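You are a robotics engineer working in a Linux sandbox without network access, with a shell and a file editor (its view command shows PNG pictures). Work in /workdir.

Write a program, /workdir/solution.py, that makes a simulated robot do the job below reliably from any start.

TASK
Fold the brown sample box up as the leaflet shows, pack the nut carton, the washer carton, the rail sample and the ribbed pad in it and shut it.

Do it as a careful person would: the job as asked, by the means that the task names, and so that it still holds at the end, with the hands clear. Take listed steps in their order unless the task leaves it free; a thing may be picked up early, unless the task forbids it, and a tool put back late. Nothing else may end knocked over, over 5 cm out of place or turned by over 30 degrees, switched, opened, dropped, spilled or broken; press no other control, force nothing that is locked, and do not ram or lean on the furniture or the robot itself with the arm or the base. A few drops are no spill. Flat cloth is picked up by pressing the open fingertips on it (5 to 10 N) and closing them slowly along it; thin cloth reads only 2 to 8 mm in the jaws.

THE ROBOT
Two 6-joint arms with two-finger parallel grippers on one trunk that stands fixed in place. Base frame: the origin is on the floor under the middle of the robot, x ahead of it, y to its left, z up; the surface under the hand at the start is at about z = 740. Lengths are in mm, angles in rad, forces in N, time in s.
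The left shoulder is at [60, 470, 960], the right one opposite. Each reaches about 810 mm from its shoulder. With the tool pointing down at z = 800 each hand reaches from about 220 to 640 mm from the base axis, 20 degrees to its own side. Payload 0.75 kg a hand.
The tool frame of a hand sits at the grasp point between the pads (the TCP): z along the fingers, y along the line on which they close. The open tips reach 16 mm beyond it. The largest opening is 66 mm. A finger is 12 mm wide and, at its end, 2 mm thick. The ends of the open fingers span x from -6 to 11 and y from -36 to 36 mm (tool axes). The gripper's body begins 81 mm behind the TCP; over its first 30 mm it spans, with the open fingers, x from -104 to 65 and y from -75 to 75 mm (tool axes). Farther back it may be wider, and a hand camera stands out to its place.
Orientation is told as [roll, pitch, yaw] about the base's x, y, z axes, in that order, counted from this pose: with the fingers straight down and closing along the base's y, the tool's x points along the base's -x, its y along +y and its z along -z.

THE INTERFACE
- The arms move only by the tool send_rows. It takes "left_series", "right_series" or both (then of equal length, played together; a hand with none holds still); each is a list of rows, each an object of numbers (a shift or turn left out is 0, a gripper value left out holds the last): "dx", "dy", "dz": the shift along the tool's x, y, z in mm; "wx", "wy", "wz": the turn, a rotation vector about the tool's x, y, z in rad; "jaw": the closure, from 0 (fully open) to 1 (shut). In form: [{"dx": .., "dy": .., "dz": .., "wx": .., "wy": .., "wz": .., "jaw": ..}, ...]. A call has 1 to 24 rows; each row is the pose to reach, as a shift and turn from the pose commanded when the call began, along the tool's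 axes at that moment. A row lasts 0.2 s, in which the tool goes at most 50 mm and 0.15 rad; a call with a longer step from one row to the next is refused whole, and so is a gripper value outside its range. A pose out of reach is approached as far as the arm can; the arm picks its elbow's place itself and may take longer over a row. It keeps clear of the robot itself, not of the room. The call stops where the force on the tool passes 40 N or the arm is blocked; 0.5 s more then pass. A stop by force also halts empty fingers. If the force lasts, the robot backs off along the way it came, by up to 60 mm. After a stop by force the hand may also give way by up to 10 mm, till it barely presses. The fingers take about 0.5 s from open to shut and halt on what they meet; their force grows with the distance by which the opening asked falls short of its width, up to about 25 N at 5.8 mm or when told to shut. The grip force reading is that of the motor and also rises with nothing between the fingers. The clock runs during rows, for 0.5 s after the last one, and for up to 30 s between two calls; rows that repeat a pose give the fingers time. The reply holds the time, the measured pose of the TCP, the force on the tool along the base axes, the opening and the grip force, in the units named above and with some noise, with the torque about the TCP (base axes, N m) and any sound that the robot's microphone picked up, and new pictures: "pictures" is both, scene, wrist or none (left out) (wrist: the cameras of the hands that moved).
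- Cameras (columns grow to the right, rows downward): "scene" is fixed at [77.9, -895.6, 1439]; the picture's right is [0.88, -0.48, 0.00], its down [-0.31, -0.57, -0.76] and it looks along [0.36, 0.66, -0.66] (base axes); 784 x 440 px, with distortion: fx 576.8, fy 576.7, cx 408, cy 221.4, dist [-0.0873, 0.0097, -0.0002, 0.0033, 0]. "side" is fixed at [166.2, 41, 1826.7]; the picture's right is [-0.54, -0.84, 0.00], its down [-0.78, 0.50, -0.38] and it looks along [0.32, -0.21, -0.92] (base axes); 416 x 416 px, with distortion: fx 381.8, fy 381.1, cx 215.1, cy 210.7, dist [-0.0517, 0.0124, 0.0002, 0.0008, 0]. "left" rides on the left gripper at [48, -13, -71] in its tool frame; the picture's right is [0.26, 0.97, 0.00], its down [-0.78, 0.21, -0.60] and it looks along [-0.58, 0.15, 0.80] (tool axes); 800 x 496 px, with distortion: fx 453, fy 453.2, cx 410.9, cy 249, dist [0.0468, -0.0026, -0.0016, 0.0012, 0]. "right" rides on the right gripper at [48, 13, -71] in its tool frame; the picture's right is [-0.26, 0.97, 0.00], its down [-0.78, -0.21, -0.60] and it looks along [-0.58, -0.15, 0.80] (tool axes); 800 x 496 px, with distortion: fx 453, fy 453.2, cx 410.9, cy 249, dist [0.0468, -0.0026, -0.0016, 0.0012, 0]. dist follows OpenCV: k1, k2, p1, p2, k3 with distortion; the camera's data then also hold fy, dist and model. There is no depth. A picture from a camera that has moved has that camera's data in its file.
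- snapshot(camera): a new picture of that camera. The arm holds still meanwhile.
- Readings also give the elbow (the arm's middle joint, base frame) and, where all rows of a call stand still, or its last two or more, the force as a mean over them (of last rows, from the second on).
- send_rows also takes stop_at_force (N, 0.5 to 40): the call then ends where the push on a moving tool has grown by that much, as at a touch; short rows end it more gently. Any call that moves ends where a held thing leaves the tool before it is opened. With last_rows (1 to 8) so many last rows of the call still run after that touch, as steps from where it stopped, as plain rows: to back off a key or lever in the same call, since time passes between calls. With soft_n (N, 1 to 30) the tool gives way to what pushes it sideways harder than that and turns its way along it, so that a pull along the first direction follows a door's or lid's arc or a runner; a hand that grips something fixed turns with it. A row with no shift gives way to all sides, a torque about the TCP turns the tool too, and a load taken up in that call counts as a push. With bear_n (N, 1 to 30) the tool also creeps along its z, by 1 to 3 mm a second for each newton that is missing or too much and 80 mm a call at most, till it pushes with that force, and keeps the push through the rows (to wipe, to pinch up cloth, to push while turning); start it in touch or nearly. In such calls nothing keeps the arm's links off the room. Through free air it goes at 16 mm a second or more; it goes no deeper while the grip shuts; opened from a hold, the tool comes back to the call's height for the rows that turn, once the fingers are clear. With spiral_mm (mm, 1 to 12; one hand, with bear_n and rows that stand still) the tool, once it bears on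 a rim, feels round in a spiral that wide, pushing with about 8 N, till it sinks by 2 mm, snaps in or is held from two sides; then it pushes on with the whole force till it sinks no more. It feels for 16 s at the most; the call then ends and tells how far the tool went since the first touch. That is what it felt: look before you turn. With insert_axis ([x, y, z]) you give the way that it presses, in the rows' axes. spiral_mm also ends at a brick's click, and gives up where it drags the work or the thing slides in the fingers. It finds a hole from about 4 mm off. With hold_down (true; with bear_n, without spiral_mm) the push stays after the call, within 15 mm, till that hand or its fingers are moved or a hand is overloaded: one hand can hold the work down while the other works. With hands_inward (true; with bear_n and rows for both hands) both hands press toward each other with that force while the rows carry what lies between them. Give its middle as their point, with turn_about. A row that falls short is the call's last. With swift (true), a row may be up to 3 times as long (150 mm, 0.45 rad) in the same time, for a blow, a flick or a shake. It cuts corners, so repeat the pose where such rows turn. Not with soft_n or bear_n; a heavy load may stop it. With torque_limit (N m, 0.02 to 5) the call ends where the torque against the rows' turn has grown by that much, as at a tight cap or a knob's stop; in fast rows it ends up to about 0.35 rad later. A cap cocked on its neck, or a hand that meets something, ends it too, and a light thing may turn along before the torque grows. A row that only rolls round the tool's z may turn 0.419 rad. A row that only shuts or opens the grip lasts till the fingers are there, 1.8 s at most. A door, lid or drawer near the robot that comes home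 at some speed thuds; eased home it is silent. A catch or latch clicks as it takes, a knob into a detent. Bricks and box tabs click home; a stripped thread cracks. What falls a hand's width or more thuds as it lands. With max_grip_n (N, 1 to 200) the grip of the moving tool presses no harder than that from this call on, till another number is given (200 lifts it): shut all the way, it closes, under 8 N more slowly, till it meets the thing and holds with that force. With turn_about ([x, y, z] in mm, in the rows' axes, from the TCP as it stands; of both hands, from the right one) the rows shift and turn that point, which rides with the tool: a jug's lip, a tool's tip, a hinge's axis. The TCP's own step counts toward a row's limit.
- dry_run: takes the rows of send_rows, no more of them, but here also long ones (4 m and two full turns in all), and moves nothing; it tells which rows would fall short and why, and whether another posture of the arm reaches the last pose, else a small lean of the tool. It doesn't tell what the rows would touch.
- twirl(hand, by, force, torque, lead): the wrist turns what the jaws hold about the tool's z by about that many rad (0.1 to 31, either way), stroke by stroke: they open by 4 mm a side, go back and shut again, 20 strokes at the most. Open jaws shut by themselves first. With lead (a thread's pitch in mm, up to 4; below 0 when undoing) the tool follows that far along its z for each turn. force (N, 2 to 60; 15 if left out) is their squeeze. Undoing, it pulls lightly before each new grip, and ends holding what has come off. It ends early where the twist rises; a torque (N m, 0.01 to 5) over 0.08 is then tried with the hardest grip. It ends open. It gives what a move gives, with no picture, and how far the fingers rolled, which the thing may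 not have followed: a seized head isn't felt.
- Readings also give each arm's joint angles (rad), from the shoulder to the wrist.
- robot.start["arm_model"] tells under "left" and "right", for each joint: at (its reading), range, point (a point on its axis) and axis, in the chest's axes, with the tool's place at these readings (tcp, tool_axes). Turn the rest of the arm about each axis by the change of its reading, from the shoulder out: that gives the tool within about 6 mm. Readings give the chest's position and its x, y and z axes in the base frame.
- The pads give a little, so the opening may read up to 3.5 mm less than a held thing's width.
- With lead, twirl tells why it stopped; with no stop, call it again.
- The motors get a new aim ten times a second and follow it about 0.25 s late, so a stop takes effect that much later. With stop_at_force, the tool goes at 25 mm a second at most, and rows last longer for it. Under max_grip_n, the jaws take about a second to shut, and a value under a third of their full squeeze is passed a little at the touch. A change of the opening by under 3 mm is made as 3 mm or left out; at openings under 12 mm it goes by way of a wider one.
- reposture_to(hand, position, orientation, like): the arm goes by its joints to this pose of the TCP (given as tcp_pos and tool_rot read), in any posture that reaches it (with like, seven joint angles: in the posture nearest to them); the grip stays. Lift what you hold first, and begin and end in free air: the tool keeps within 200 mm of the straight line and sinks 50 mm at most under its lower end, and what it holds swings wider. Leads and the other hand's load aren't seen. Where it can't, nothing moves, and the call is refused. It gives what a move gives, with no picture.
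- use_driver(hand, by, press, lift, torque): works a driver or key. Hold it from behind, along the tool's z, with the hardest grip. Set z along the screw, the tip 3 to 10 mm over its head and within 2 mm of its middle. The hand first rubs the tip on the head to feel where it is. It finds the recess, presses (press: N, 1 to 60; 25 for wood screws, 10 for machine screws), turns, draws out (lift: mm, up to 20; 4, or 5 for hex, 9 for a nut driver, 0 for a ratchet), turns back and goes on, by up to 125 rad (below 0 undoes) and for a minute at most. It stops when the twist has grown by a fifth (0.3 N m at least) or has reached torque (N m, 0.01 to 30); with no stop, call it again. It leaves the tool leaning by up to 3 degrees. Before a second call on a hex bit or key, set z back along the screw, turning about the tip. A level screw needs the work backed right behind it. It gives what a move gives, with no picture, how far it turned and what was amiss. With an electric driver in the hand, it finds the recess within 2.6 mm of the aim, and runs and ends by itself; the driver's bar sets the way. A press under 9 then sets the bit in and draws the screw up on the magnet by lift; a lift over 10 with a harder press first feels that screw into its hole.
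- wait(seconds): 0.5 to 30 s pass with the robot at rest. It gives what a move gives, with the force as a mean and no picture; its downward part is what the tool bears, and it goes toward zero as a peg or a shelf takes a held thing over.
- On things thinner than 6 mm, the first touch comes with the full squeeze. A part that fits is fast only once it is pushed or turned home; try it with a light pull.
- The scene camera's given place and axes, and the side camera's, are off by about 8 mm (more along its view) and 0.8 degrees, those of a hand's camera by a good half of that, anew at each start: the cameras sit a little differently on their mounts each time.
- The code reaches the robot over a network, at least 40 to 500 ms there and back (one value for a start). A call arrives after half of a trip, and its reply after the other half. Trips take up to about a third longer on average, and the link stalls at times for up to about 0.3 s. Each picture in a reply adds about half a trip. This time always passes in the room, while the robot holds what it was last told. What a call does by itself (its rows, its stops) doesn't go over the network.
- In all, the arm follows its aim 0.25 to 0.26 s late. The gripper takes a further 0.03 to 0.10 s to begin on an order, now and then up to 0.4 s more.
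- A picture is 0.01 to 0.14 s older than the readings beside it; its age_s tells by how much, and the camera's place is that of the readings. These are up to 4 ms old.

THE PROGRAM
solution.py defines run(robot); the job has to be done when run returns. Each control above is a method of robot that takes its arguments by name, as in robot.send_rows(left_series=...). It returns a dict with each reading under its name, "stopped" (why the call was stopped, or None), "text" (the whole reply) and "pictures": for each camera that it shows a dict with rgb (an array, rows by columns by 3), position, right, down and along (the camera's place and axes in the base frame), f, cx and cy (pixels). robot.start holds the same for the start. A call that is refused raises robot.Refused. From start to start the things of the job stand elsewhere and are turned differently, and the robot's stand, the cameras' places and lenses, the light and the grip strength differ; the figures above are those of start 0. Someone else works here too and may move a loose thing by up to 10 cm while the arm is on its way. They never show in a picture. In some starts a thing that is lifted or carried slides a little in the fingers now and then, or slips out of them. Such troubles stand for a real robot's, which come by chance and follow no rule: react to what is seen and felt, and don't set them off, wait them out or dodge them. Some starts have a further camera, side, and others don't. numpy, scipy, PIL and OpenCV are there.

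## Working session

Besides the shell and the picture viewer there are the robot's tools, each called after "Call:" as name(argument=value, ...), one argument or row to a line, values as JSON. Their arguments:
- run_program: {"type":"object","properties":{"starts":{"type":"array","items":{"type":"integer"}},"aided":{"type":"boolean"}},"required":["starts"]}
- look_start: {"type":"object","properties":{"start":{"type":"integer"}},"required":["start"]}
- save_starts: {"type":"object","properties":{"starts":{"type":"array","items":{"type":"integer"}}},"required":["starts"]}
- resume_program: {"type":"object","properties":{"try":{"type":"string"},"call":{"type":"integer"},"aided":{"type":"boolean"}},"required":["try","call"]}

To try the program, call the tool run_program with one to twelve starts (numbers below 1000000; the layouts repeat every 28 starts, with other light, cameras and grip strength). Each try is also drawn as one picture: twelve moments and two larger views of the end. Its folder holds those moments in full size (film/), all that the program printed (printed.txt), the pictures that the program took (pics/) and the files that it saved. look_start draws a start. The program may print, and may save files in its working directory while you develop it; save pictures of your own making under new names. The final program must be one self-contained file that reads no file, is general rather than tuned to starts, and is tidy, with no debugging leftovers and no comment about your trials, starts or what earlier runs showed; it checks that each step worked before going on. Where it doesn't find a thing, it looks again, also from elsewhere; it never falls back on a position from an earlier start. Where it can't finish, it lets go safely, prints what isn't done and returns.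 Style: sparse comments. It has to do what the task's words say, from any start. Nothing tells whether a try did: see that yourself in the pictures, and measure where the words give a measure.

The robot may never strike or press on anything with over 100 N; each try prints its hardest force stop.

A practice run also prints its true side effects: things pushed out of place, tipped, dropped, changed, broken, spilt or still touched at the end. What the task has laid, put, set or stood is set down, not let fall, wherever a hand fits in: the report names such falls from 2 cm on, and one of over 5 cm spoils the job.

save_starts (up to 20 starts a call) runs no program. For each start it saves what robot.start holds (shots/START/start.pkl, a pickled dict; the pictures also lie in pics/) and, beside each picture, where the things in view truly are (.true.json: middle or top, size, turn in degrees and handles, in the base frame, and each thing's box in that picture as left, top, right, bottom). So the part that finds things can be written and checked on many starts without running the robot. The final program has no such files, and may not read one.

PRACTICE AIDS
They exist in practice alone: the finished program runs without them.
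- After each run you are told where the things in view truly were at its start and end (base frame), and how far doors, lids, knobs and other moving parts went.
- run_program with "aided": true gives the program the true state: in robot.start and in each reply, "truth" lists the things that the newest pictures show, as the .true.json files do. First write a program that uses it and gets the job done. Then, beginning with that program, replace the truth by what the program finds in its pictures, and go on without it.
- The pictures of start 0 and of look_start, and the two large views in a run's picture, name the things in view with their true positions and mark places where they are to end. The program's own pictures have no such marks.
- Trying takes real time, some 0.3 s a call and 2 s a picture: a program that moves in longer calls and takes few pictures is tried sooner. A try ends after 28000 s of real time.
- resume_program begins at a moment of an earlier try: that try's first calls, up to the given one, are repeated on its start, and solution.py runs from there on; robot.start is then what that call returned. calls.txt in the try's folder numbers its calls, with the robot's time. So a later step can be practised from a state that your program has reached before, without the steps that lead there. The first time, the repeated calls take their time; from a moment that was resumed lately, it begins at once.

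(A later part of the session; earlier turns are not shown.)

```bash
cd /workdir && ls && wc -l src/*.py && cat build.sh && cat src/a_geom.py src/b_arm.py
```

```text
__pycache__
ang.py
build.sh
cal.pkl
col.py
colstat.py
core.py
cover.py
dbg1.py
dev.py
drift.py
e1.py
exp.py
exp_a.py
exp_b.py
fake.py
fake2.py
fakephys.py
fitcal.py
fitcal2.py
fitcal3.py
fitfing.py
fitout.py
fk_all.sh
fk_sum.py
fl.py
forces.py
geo0.py
kf2.py
kfit.py
kin.py
lag.py
lag2.py
lag3.py
last.png
last.sh
lay.py
lf.py
lib0.py
lib1.py
lib2.py
lk.sh
log.pkl
mont.py
out.sh
out.txt
pics
resume.py
runs
scan1.py
sh.sh
shots
show.py
solution.py
src
src_bak1
src_bak2
src_bak3
start0
t1.py
t10.py
t11.py
t12.py
t13.py
t14.py
t15.py
t16.py
t17.py
t2.py
t3.py
t4.py
t5.py
t6.py
t7.py
t8.py
t9.py
util.py
v
vis.py
vis2.py
x1.py
   96 src/a_geom.py
  218 src/b_arm.py
  163 src/c_see.py
  206 src/d_box.py
  134 src/e_items.py
  440 src/f_job.py
  300 src/g_fold.py
   87 src/z_dev.py
   23 src/zz_exp.py
 1667 total
cat /workdir/src/[a-y]_*.py /workdir/src/z_dev.py /workdir/src/zz_exp.py > /workdir/solution.py; python3 -m py_compile /workdir/solution.py
"""Fold the sample box from its flat blank, pack the four samples and shut the lid.

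Box frame: origin in the middle of the floor, u across the box, v toward the lid, z up
from the table. Lengths are in mm, forces in N; leans and hinge angles are in degrees.
"""
import re
from collections import namedtuple
from contextlib import suppress
from functools import partial
from itertools import product

import cv2
import numpy as np
from numpy.linalg import norm
from scipy.optimize import least_squares
from scipy.spatial import ConvexHull
from scipy.spatial.transform import Rotation

TABLE_Z = 740.0
U, V, Z = np.eye(3)
NO_FORCE = np.zeros(3)


class Trouble(Exception):
    """A step could not be carried out."""


# ---------------------------------------------------------------- geometry

def turn(vector):
    return Rotation.from_rotvec(vector).as_matrix()


def turn_vector(matrix):
    return Rotation.from_matrix(matrix).as_rotvec()


def unit(vectors):
    return vectors / (norm(vectors, axis=-1, keepdims=True) + 1e-9)


def wrap(angle, period=2 * np.pi):
    return (angle + period / 2) % period - period / 2


def heading(degrees, first, second):
    return np.cos(np.radians(degrees)) * first + np.sin(np.radians(degrees)) * second


def climb(score, start, steps):
    """Coordinate search for the maximum of score."""
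    x, best = np.array(start, float), score(start)
    for scale in (1, 0.5, 0.25, 0.1, 0.05):
        moves = np.vstack([np.diag(steps), -np.diag(steps)]) * scale
        for _ in range(12):
            scores = [score(x + move) for move in moves]
            if max(scores) <= best:
                break
            x, best = x + moves[np.argmax(scores)], max(scores)
    return x


def tool(yaw, lean_u=0, lean_v=0):
    """Tool axes with the fingers down and the wrist leaning toward +u and +v."""
    yaw, lean_u, lean_v = np.radians([yaw, lean_u, lean_v])
    return turn(lean_u * V) @ turn(-lean_v * U) @ turn(yaw * Z) @ np.diag([-1.0, 1, -1])


class Frame:
    """A frame on the table; flip = -1 mirrors it, so that the hands can trade roles."""

    def __init__(self, x=0.0, y=0.0, yaw=0.0, flip=1):
        self.pose, self.flip = np.array([x, y, yaw]), flip
        self.origin = np.array([x, y, TABLE_Z])
        self.axes = turn(yaw * Z) * [1, flip, 1]

    def point(self, p):
        return self.origin + np.asarray(p, float) @ self.axes.T

    def local(self, p):
        return (p - self.origin) @ self.axes

    def tool(self, axes):
        return self.axes @ axes * [1, self.flip, 1]

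    def moved(self, change):
        return Frame(*(self.pose + change), self.flip)

    def gap(self, other):
        change = other.pose - self.pose
        return np.array([*change[:2], wrap(change[2])])


TABLE = Frame()


# ---------------------------------------------------------------- arms

UPPER_ARM = np.array([59.6, 0, 300])
FOREARM = 300.0
WRIST_TO_TCP = 200.0
TIP = np.array([2.6, 0, 16.0])
REACH = 586.0
OPEN = 66.0
JOINT_LOW = np.array([-3.0, -1.8, 0.32, -3.0, -1.8, -3.03])
JOINT_HIGH = np.array([3.0, 1.21, 3.08, 3.0, 2.18, 3.03])
JOINT_STIFFNESS = np.array([60, 330, 380, 22, 70, 8.0])
ROW_KEYS = ('dx', 'dy', 'dz', 'wx', 'wy', 'wz', 'jaw')

# A waypoint: place of the tip, tool axes, opening, force to apply, and the finger whose tip
# is meant (+1, -1, or 0 for the middle). What is left out stays as it was.
Way = namedtuple('Way', 'at axes width force finger', defaults=[None] * 5)


class Hand:
    """One arm: its kinematics, its calibration and what it was last told."""

    def __init__(self, name, start):
        self.name, self.side = name, 1 if name == 'right' else -1
        self.shoulder = np.array([60, -470 * self.side, 960.0])
        self.offsets, self.mount_error = np.zeros(6), np.zeros(6)
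        self.slack = np.zeros(6)
        self.mate, self.green = None, None
        self.read(start)
        self.finger = 0
        self.rest()
        picture, (tcp, axes) = start['pictures'][name], self.reading
        self.mount = (np.asarray(picture['position']) - tcp) @ axes, axes.T @ camera_axes(picture)

    def read(self, reply):
        axes = Rotation.from_euler('xyz', reply[self.name + '_tool_rot']).as_matrix() @ tool(0)
        self.reading = np.array(reply[self.name + '_tcp_pos'], float), axes
        self.opening, self.felt = reply[self.name + '_gripper_width'], reply[self.name + '_ft_force']

    def rest(self):
        """Take the measured pose as the commanded one, as the robot does after a stop."""
        self.sent, self.aim, self.force = self.reading, self.tip(), NO_FORCE
        self.width = np.clip(self.opening, 0, OPEN)

    def links(self, q):
        """A point on each joint's axis, these axes, and the tool's axes."""
        s = self.side
        base = turn(s * q[0] * Z)
        elbow = self.shoulder + base @ turn(q[1] * V) @ UPPER_ARM
        forearm = base @ turn((q[1] + q[2]) * V)
        wrist = elbow + FOREARM * forearm[:, 2]
        rolled = forearm @ turn(s * q[3] * Z)
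        axes = rolled @ turn(q[4] * V) @ turn(s * q[5] * Z)
        pivots = [self.shoulder, self.shoulder, elbow, wrist, wrist, wrist]
        spins = [s * Z, base[:, 1], base[:, 1], s * forearm[:, 2], rolled[:, 1], s * axes[:, 2]]
        return np.array(pivots), np.array(spins), axes

    def forward(self, q):
        pivots, _, axes = self.links(q)
        return pivots[3] + WRIST_TO_TCP * axes[:, 2], axes

    def inverse(self, tcp, axes):
        arm = tcp - WRIST_TO_TCP * axes[:, 2] - self.shoulder
        upper, crook = norm(UPPER_ARM), np.arctan2(UPPER_ARM[0], UPPER_ARM[2])
        bend = np.arccos(np.clip((arm @ arm - upper ** 2 - FOREARM ** 2) / (2 * upper * FOREARM), -1, 1))
        pitch = (np.arctan2(norm(arm[:2]), arm[2]) - crook
                 - np.arctan2(FOREARM * np.sin(bend), upper + FOREARM * np.cos(bend)))
        swing, s = np.arctan2(arm[1], arm[0]), self.side
        m = (turn(swing * Z) @ turn((pitch + bend + crook) * V)).T @ axes
        return np.array([s * swing, pitch, bend + crook, s * np.arctan2(m[1, 2], m[0, 2]),
                         np.arccos(np.clip(m[2, 2], -1, 1)), s * np.arctan2(m[2, 1], -m[2, 0])])

    def joints(self, tip, axes):
        return self.inverse(tip - axes @ TIP, axes)

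    def arm(self, tip, axes):
        return tip - axes @ (TIP + WRIST_TO_TCP * Z) - self.shoulder

    def lean_in(self, tip, axes):
        """Lean the tool toward the shoulder as far as it takes to reach the point."""
        for _ in range(60):
            arm = self.arm(tip, axes)
            if norm(arm) <= REACH:
                return axes
            axes = turn(0.01 * unit(np.cross(axes[:, 2], arm))) @ axes
        raise Trouble(f'the {self.name} hand cannot reach {tip.round()}')

    def tip(self):
        tcp, axes = self.forward(self.inverse(*self.reading) + self.offsets)
        return tcp + axes @ TIP, axes

    def camera(self, q, offsets, mount_error):
        tcp, axes = self.forward(q + offsets)
        return tcp + axes @ (self.mount[0] + mount_error[:3]), axes @ turn(mount_error[3:]) @ self.mount[1]

    def lag(self, wrist):
        """How far the joints rest from their command; the shoulder's share grows with the reach."""
        load = norm((wrist - self.shoulder)[:2]) / 500
        friction = np.array([0.0015, 0.016 * load, 0.006, 0.002, 0.003, 0.003])
        return [0, 0.025 * load - 0.017, -0.001, 0, 0.002, 0] - friction * self.slack

    def plan(self, frame, ways, step, twist):
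        """Rows through the waypoints, with friction, sag and the wanted force fed forward."""
        rows = []
        for way in ways:
            (p0, r0), w0, f0 = self.aim, self.width, self.force
            finger = self.finger if way.finger is None else way.finger * frame.flip
            r1 = r0 if way.axes is None else frame.tool(way.axes)
            w1 = w0 if way.width is None else way.width
            f1 = f0 if way.force is None else frame.axes @ way.force
            p1 = p0
            if way.at is not None:
                p1 = frame.point(way.at) - r1[:, 1] * finger * w1 / 2 + tip_rise(r1, finger) * Z
            r1 = self.lean_in(p1, r1)
            q0, q1, swing = self.joints(p0, r0), self.joints(p1, r1), turn_vector(r0.T @ r1)
            far = norm(swing) > 0.8 or norm(p1 - p0) > 150
            count = int(np.ceil(max(norm(p1 - p0) / step, norm(swing) / twist, norm(f1 - f0) / 3,
                                    abs(w1 - w0) / 25, far * abs(q1 - q0).max() / twist, 1)))
            last = q0
            for t in np.arange(1, count + 1) / count:
                p, w = p0 + t * (p1 - p0), w0 + t * (w1 - w0)
                r = self.lean_in(p, self.forward(q0 + t * (q1 - q0))[1] if far else r0 @ turn(t * swing))
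                q = self.joints(p, r)
                self.slack, last = np.clip(self.slack + (q - last) / 0.002, -1, 1), q
                pivots, spins, _ = self.links(q)
                torque = np.cross(spins, p + r[:, 1] * finger * w / 2 - pivots) @ (f0 + t * (f1 - f0)) / 1000
                q = q - self.offsets
                if (q < JOINT_LOW).any() or (q > JOINT_HIGH).any():
                    raise Trouble(f'the {self.name} arm would pass a joint limit')
                q = np.clip(q - self.lag(pivots[3]) + torque / JOINT_STIFFNESS, JOINT_LOW, JOINT_HIGH)
                rows.append((*self.forward(q), 1 - w / OPEN))
            self.aim, self.width, self.force, self.finger = (p1, r1), w1, f1, finger
        return rows


def tip_rise(axes, finger):
    """How far the lowest corner of a leaning fingertip lies under its middle."""
    across = max(axes[2, 2] - 2 * finger * axes[2, 1], 0) if finger else 2 * abs(axes[2, 1])
    return 4.3 * abs(axes[2, 0]) + across


def camera_axes(picture):
    return np.array([picture['right'], picture['down'], picture['along']], float).T


def between(a, b, t):
    return a[0] + t * (b[0] - a[0]), a[1] @ turn(t * turn_vector(a[1].T @ b[1])), b[2]


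class Arms:
    """Plays waypoints on both arms and takes pictures with their cameras."""

    def __init__(self, robot):
        self.robot = robot
        self.left, self.right = self.hands = Hand('left', robot.start), Hand('right', robot.start)
        self.left.mate, self.right.mate = self.right, self.left
        self.clicks = 0

    def move(self, frame, paths, step=30, twist=0.12, hold=0, carrying=False, **options):
        paths = {hand: paths.get(hand, [Way()]) for hand in self.hands if hand in paths or hand.force.any()}
        saved = {hand: dict(vars(hand)) for hand in paths}
        try:
            rows = {hand: hand.plan(frame, ways, step, twist) for hand, ways in paths.items()}
        except Trouble:
            for hand, state in saved.items():
                vars(hand).update(state)
            raise
        count = max(map(len, rows.values())) + hold
        rows = [{hand: own[min(k, len(own) - 1)] for hand, own in rows.items()} for k in range(count)]
        while rows:
            rows = self.subdivide(rows)
            stop = self.send(rows[:24], options)
            if not stop:
                rows = rows[24:]
            elif 'held thing' in stop and not carrying:
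                for hand in self.hands:
                    hand.sent = hand.reading
                row = re.search(r'row (\d+)', stop)
                rows = rows[min(int(row[1]) if row else 24, len(rows), 24) - 1:]
            else:
                for hand in self.hands:
                    hand.rest()
                raise Trouble(stop)

    @staticmethod
    def subdivide(rows):
        result, last = [], {hand: hand.sent for hand in rows[0]}
        for row in rows:
            parts = 1 + int(max(max(norm(row[h][0] - last[h][0]) / 48,
                                    norm(turn_vector(last[h][1].T @ row[h][1])) / 0.145) for h in row))
            result += [{h: between(last[h], row[h], (k + 1) / parts) for h in row} for k in range(parts)]
            last = row
        return result

    def send(self, rows, options):
        series = {}
        for hand in rows[0]:
            tcp, axes = hand.sent
            series[hand.name + '_series'] = [
                dict(zip(ROW_KEYS, map(float, [*(p - tcp) @ axes, *turn_vector(axes.T @ r), jaw])))
                for p, r, jaw in (row[hand] for row in rows)]
        reply = self.robot.send_rows(**series, **options)
        for hand in rows[0]:
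            hand.sent = rows[-1][hand][:2]
        self.hear(reply)
        return reply['stopped']

    def wait(self, seconds):
        self.hear(self.robot.wait(seconds=seconds))

    def hear(self, reply):
        self.clicks += reply['text'].count('click')
        for hand in self.hands:
            hand.read(reply)

    def view(self, hand):
        return View(hand, self.robot.snapshot(camera=hand.name)['pictures'][hand.name])
```

```bash
cd /workdir && cat src/g_fold.py
```

```text
    # ------------------------------------------------------------ folding

    def hold(self, hand, u, v, axes, width):
        """Press the box down on the table."""
        self.move({hand: [Way((u, v, 90), axes, width, NO_FORCE, 0), Way((u, v, 10))]})
        self.move({hand: [Way((u, v, CARD)), Way(force=-8 * Z)]}, step=3)
        self.bear_down([hand], 25)
        self.holder = hand

    def bracing(self, hand, push):
        """The waypoint at which a holding hand adds that push to its pressing."""
        return Way(force=hand.force[2] * Z + push)

    def lift(self, hand, hinge, out, length, axes, finger, top, squeezes, effort):
        """Raise a flat panel by pressing a finger's pad against its cut edge."""
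        holder, edge, top = hand.mate, hinge + length * out, top + 4 * effort
        first, last = np.add(squeezes, effort)
        self.move({hand: [Way(edge + 6 * out + 75 * Z, axes, OPEN, NO_FORCE, finger), Way(edge + 6 * out + 10 * Z)]})
        shift = self.touch(hand, edge + 4 * out)
        self.move({hand: [Way(edge + shift, force=-first * out - 2 * Z)], holder: [self.bracing(holder, 8 * out)]}, step=2)
        steps = np.linspace((3, 2, first), (top, 2 + (first - last) / 2, last), 12)
        self.move({hand: [arc(hinge + shift, out, a, length, *forces) for a, *forces in steps]}, step=length / 16)
        self.move({hand: [Way(edge + 7 * out + 0.85 * length * np.sin(np.radians(top)) * Z, force=NO_FORCE)],
                   holder: [self.bracing(holder, 0)]}, step=8)
        self.rise(hand, 70)

    def bend(self, hand, hinge, out, length, axes, width, finger, seconds, angle):
        """Reach under a raised panel and push it past its place, since the card springs back."""
        under = [hinge + a * out + z * Z for a, z in ((length + 7, 0.62 * length), (length + 7, 7.5), (length - 2, 7.5),
                                                      (0.78 * length, 0.33 * length), (0.49 * length, 0.58 * length))]
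        radius = 0.74 * length
        self.move({hand: [Way(under[0] + 50 * Z, axes, width, NO_FORCE, finger), Way(under[0])]})
        self.move({hand: [Way(at) for at in under[1:]]}, step=6)
        self.move({hand: [arc(hinge, out, a, radius, 3) for a in np.linspace(65, angle, 7)]}, step=6)
        if seconds:
            self.arms.wait(seconds)
        ways = [arc(hinge, out, a, radius) for a in np.linspace(angle - 10, 0.5 * angle - 8, 4)]
        self.move({hand: ways + [Way(hinge + 0.75 * length * out + 78 * Z)]}, step=10)

    def fold(self, hand, name, view, lift_it, bend_it, angle, least):
        """Lift and bend a panel, harder each time, till it stays at the least angle asked for."""
        lifts = bends = 0
        while self.angles[name] < least:
            if lifts + bends == 2 * TRIES:
                raise Trouble(f'the {name if isinstance(name, str) else name[0]} does not stay folded')
            low = self.angles[name] < 20
            self.unsure = [name] + [other for other in PANELS if PANELS[other].parent == name and not low]
            if low and lift_it:
                lift_it(effort=min(lifts, 3))
                lifts += 1
            else:
                bend_it(min(angle + 3 * bends ** 2, angle + 20, 170))
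                bends += 1
            self.look(hand, view)

    def hold_floor(self, hand, v=22):
        """Hold the floor with one hand, after the other has made way."""
        sign = 1 if hand is self.aft else -1
        for each in self.arms.hands:
            self.rise(each, 90)
        self.move({self.fore: [FRONT_VIEW], self.aft: [LID_VIEW]})
        self.hold(hand, 0, v * sign, tool(90, 0, (26.5 + v / 4) * sign), 20)

    def fold_sides(self):
        self.hold_floor(self.aft)
        self.look(self.fore, FRONT_VIEW)
        for s in (1, -1):
            hinge, axes = PANELS['side', s].hinge, tool(90, 8 * s, -16 - 6 * s)
            self.fold(self.fore, ('side', s), SIDE_VIEWS[s],
                      partial(self.lift, self.fore, hinge - 5 * V, s * U, 48.6, axes, -s, 60, (13.5 - 1.5 * s, 12)),
                      partial(self.bend, self.fore, hinge - 40 * V, s * U, 48.6, axes, OPEN, -s, 15), 153 + 4 * s, 83)

    def push_ear(self, hand, s, end, past):
        corner, axes = np.array([100 * s, 73.3 * end, 0]), tool(90, 3 * s, 30 * end)

        def way(angle, push=0.0, radius=42, height=13):
            along, round_ = heading(angle, end * V, -s * U), heading(angle + 90, end * V, -s * U)
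            at = corner + radius * along + height * Z - 4 * abs(np.sin(np.radians(angle))) * round_
            return Way(at, axes, OPEN, push * round_, -s)

        self.move({hand: [way(-40, 0, 47, 80), way(-40, 0, 47)]})
        self.move({hand: [way(a, min(a / 40, 3)) for a in np.linspace(0, past, 10)]}, step=7)
        self.arms.wait(8)
        self.move({hand: [way(90), way(50), way(50, 0, 50, 75)]}, step=12)
        # Turning the ear in bends its side outward a little.
        self.move({hand: [Way((125 * s, 40 * end, 75)), Way((125 * s, 40 * end, 30))]})
        self.move({hand: [Way((96 * s, 40 * end, 30), force=-2 * s * U)]}, step=5)
        self.move({hand: [Way((115 * s, 40 * end, 30), force=NO_FORCE), Way((115 * s, 40 * end, 80))]}, step=8)

    def fold_ears(self):
        """A back ear that sticks out over the back wall would jam it."""
        for hand, end, kind, view in ((self.fore, -1, 'front ear', FRONT_VIEW), (self.aft, 1, 'back ear', BACK_VIEW)):
            if not hand.mate.force.any():
                self.hold_floor(hand.mate)
                self.look(hand, view)
            for s in (-1, 1):
                past, least = (135, 77) if end < 0 else (136 + 7 * s, 83)
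                self.fold(hand, (kind, s), view, None, partial(self.push_ear, hand, s, end), past, least)

    def raise_front(self):
        """Stand the front panel up, crease its top and let it spring back."""
        hand, holder, hinge = self.fore, self.aft, PANELS['front wall'].hinge
        self.move({hand: [Way((0, -190, 80), tool(0, 0, -30), OPEN, NO_FORCE, -1), Way((0, -188, 12), tool(0, 0, -45))]})
        shift = self.touch(hand, (0, -186, 0))
        self.move({hand: [Way((0, -185, 4) + shift, force=NO_FORCE), Way((0, -163, 4) + shift)]}, step=8)
        steps = ((10, 86), (25, 85), (40, 84), (55, 76), (70, 72), (80, 72), (90, 72))
        self.move({hand: [arc(hinge, -V, a, r, 2) for a, r in steps], holder: [self.bracing(holder, -2 * V)]}, step=7)
        self.move({hand: [Way((0, -69, 71), force=(0, 7, -3)), Way((0, -60, 65), force=(0, 7, -6))],
                   holder: [self.bracing(holder, -5 * V)]}, step=3)
        # Pressed against the ears, the wall would swing them under the inner wall; so the rest is done from above.
        steps = ((-64, 62, 45, 7), (-62, 55, 42, 9), (-60, 48, 36, 10), (-57, 41, 30, 10))
        self.move({hand: [Way((0, v, z), tool(0, 0, -lean), force=-press * Z) for v, z, lean, press in steps],
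                   holder: [self.bracing(holder, 0)]}, step=2.5)
        self.arms.wait(5)
        self.move({hand: [Way((0, -60, 55), force=NO_FORCE), Way((0, -70, 68)), Way((0, -100, 68)), Way((0, -135, 55)),
                          Way((0, -160, 70))]}, step=8)

    def roll_front(self):
        """Roll the inner wall over the ears between the two fingers."""
        hand, holder, hinge = self.fore, self.aft, PANELS['front wall'].hinge
        self.move({hand: [Way((0, -165, 75), tool(0, 0, -45), OPEN, NO_FORCE, -1), Way((0, -135, 25))]})
        steps = ((35, 42, 45, 0), (55, 42, 46, 3), (65, 42, 48, 3), (76, 41, 50, 3), (87, 40, 50, 3))
        self.move({hand: [arc(hinge, -V, a, r, push)._replace(axes=tool(0, 0, -lean)) for a, r, lean, push in steps],
                   holder: [self.bracing(holder, -2 * V)]}, step=5)
        steps = ((38, 46, 46, 2, 0), (30, 28, 44, 1, 2), (21, 14, 40, 1, 3), (13, 4, 36, 1, 3))
        for z, lean, width, push, press in steps:
            self.move({hand: [Way((0, -79, z), tool(0, 0, -lean), width, (0, push, -press))]}, step=4, twist=0.07)

    def latch_front(self):
        """Pinch the tabs over their slots, lifting them off the floor, then ease the pinch so that they can drop in."""
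        hand, holder = self.fore, self.aft
        for lean in (0, 5, -6, 8):
            self.move({hand: [Way((0, -79, 9), tool(0), min(hand.opening + 8, 34), -2 * Z, -1)],
                       holder: [self.bracing(holder, 3 * V)]}, step=4, twist=0.07, hold=1, max_grip_n=200)
            self.move({hand: [Way((0, -73, 13), width=10, force=2 * Z, finger=0), Way((0, -73, 16), width=0, force=3 * Z)]},
                      step=2, hold=6)
            if hand.opening < 12:
                self.move({hand: [Way()]}, hold=2, max_grip_n=5)
                self.move({hand: [Way((0, -74, 11), tool(0, 0, lean), force=-4 * Z)]}, step=2, twist=0.05, hold=4)
            if self.arms.clicks >= 2:
                break
        self.move({hand: [Way(width=30, force=NO_FORCE)], holder: [self.bracing(holder, 0)]}, hold=2, max_grip_n=200)
        self.rise(hand, 95)

    def fold_front(self):
        hand = self.fore
        self.hold_floor(self.aft, 33)
        for tries in range(3 * TRIES):
            clicked = self.arms.clicks >= 2
            self.angles.update({'wall top': 80, 'inner wall': 99} if clicked else {'inner wall': 0})
            self.unsure = ['front wall'] if clicked else ['front wall', 'wall top']
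            self.look(hand, FRONT_VIEW if clicked else FRONT_VIEW._replace(at=(0, -210, 150)))
            wall, top = self.angles['front wall'], self.angles['wall top']
            if wall > 82 and clicked:
                self.angles['front wall'] = 90
                return
            if wall < 20 and top < 10:
                self.lift(hand, -126.1 * V, -V, 50, tool(0, 0, -12), -1, 48, (12, 3), min(tries, 3))
            elif wall < 82 and top < 60:
                self.raise_front()
            else:
                self.roll_front()
                self.latch_front()
        raise Trouble('the front wall does not latch')

    def crease_lid(self):
        """Turn the wings and the flap in while the table still backs the lid."""
        hand = self.aft
        for each in self.arms.hands:
            self.rise(each, 90)
        self.move({hand: [LID_VIEW], self.fore: [Way((0, 0, 130), tool(90, 0, -20), 40)]})
        self.hold(self.fore, 0, 146, tool(90, 0, -40), 58)
        self.look(hand, LID_VIEW)
        for s in (1, -1):
            hinge, axes = PANELS['wing', s].hinge, tool(90, 3 * s, 24)
            self.fold(hand, ('wing', s), WING_VIEWS[s],
                      partial(self.lift, hand, hinge + 188 * V, s * U, 39.6, axes, -s, 69 - 9 * s, (12, 10 + 2 * s)),
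                      partial(self.bend, hand, hinge + 218 * V, s * U, 39.6, axes, OPEN, -s, 8), 159, 88)
        # A flap that is bent only part way presses on the front wall, and that keeps the lid shut.
        hinge = PANELS['flap'].hinge
        self.fold(hand, 'flap', LID_VIEW, partial(self.lift, hand, hinge, V, 39.3, tool(0, 0, 8), 1, 60, (12, 12)),
                  partial(self.bend, hand, hinge, V, 39.3, tool(0, 0, 22), 30, 1, 0), 115, 51)

    def raise_lid(self):
        """Slide a finger under the flap's fold, and stand the back wall up by the lid."""
        hand, holder = self.aft, self.fore
        self.move({hand: [Way((0, 325, 200), tool(0, 0, 38), OPEN, NO_FORCE, 1), Way((0, 320, 90)), Way((0, 312, 14))]})
        self.move({hand: [Way((0, 284, 5))]}, step=8)
        shift = self.touch(hand, (0, 276, 0))
        self.move({hand: [Way(266 * V + shift, force=(0, -6, -1))], holder: [self.bracing(holder, 4 * V)]}, step=3)
        self.move({hand: [Way((0, 250, 5), tool(0, 0, 45), force=NO_FORCE)], holder: [self.bracing(holder, 0)]}, step=4)
        self.move({hand: [lid_way(wall, 17, 120) for wall in (5, 15, 30, 45, 60, 75, 85, 90)]}, step=10)
        self.move({hand: [lid_way(75, 10, 120, 0), lid_way(60, 0, 120, 0), Way((0, 235, 195)), Way((0, 330, 225))]}, step=12)

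    def fold_back(self):
        for each in self.arms.hands:
            self.rise(each, 100)
        self.move({self.fore: [Way((0, 0, 130), tool(90, 0, -15)), Way((0, -10, 130), tool(-90, 0, -15))]})
        self.hold(self.fore, 0, -15, tool(-90, 0, -15), 50)
        self.look(self.aft, LID_VIEW)
        if self.angles['back wall'] < 20:
            self.unsure = ['back wall', 'lid']
            self.raise_lid()
            self.look(self.aft, LID_VIEW)
        self.rise(self.fore, 100)
        self.look(self.fore, FRONT_VIEW)
        if self.angles['back wall'] < 20:
            raise Trouble('the back wall does not stay up')

    def tuck_lid(self):
        """Swing the lid over from behind, and guide its flap in behind the front wall."""
        fore, aft = self.fore, self.aft

        def behind(wall, lid, radius):
            return lid_way(wall, lid, radius)._replace(axes=tool(90, 0, 55 - 0.15 * max(lid - 10, 0)))

        start = lid_way(25, 0, 122, 0).at
        self.move({aft: [Way((0, 330, 225), tool(90, 0, 55), 50, NO_FORCE, 0), Way(start + 70 * V + 40 * Z), Way(start)],
                   fore: [Way((0, -70, 110), tool(-90, 0, -35), 60, NO_FORCE, 0), Way((0, -70, 57))]})
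        self.move({fore: [Way((0, -70, 51), force=-3 * Z)]}, step=3)
        self.bear_down([fore], 14)
        self.move({aft: [behind(50, 8, 122), behind(70, 10, 122), behind(85, 12, 110), behind(90, 30, 85)]}, step=10)
        self.move({aft: [behind(90, 42, 70), behind(90, 54, 60)]}, step=6)
        self.move({fore: [Way(force=NO_FORCE), Way((0, -85, 62)), Way((0, -130, 95)),
                          Way((0, -130, 150), tool(0, 0, -10), 42, finger=1)]})
        self.move({aft: [behind(90, 58, 60)]}, step=8)
        self.move({fore: [corner_way(50, 62, 0), corner_way(60, 62, 0)]}, step=6)
        self.move({aft: [Way((0, 40, 100), force=NO_FORCE), Way((0, 100, 70), tool(90, 0, 35)), Way((0, 100, 38))]})
        self.move({aft: [Way((0, 81, 38), force=-V)]}, step=4)
        for lid, flap, push in ((63, 80, 1), (66, 95, 2), (70, 105, 2.5), (75, 105, 2.5), (79, 102, 2.5)):
            self.move({fore: [corner_way(lid, flap, push)], aft: [Way(force=-(push + 0.5) * V)]}, step=3, twist=0.07)
        self.move({fore: [Way((0, -44, 74), tool(0, 0, -12), 48, -Z)], aft: [Way(force=-V)]}, step=10)

    def shut(self):
        fore, aft = self.fore, self.aft
        self.look(fore, FRONT_VIEW)
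        if self.angles['lid'] < 72:
            self.unsure = ['back wall', 'lid']
            self.tuck_lid()
        else:
            self.move({fore: [Way((0, -44, 125), tool(0, 0, -12), 48, NO_FORCE, 1), Way((0, -44, 90))]})
        self.move({fore: [Way((0, -46, 51), force=-5 * Z)]}, step=4)
        self.arms.wait(10)
        if aft.force.any():
            self.move({aft: [Way((0, 100, 45), force=NO_FORCE), Way((0, 250, 150))]}, step=15)
        self.rise(fore, 110)
        self.angles['flap'], self.unsure = 86, ['back wall', 'lid']
        self.look(fore, FRONT_VIEW)
        if self.angles['back wall'] + self.angles['lid'] < 173:
            raise Trouble('the lid does not stay shut')

    # ------------------------------------------------------------ the whole job

    def let_go(self):
        """Set down what is held, take the pressure off and lift both hands."""
        self.arms.wait(0.5)
        if self.holding():
            origin = self.held.origin
            self.carry(origin, self.held.axes, CARD * self.in_box(self.held.item))
        self.held = None
        if self.holder and self.holder.aim[0][2] < TABLE_Z + 12:
            self.bear_down([self.holder], 18)
        for hand in sorted(self.arms.hands, key=lambda hand: hand is self.holder):
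            self.arms.move(TABLE, {hand: [Way(force=NO_FORCE, finger=0)]})
            if hand.width < OPEN - 1 and hand.opening > hand.width + 1.5:
                self.arms.move(TABLE, {hand: [Way(width=min(hand.opening + 12, OPEN))]}, hold=3, max_grip_n=200)
            if hand.aim[0][2] < TABLE_Z + 100:
                self.arms.move(TABLE, {hand: [Way(TABLE.local(hand.aim[0] - 60 * hand.aim[1][:, 2]))]}, step=12)
            self.rise(hand, 130)

    def attempt(self, name, step):
        for _ in range(TRIES):
            try:
                step()
                return True
            except self.troubles as trouble:
                print(f'{name}: {trouble}')
            for _ in range(2):
                with suppress(*self.troubles):
                    self.let_go()
                    break
        return False

    def steps(self):
        return [('find the box', self.find_things), ('slide the flat box within reach', self.place_blank),
                ('fold the sides up', self.fold_sides), ('turn the ears in', self.fold_ears),
                ('roll the front wall over', self.fold_front), ('crease the wings and the flap', self.crease_lid),
                ('fold the back wall up', self.fold_back),
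                *((f'pack the {item.name}', partial(self.pack, item)) for item in ITEMS),
                ('shut the lid', self.shut)]


def run(robot):
    job = Job(robot)
    steps = job.steps()
    for k, (name, step) in enumerate(steps):
        if not job.attempt(name, step):
            print('Not done:', ', '.join(name for name, _ in steps[k:]))
            return
    print('The box is folded, packed and shut.')
```

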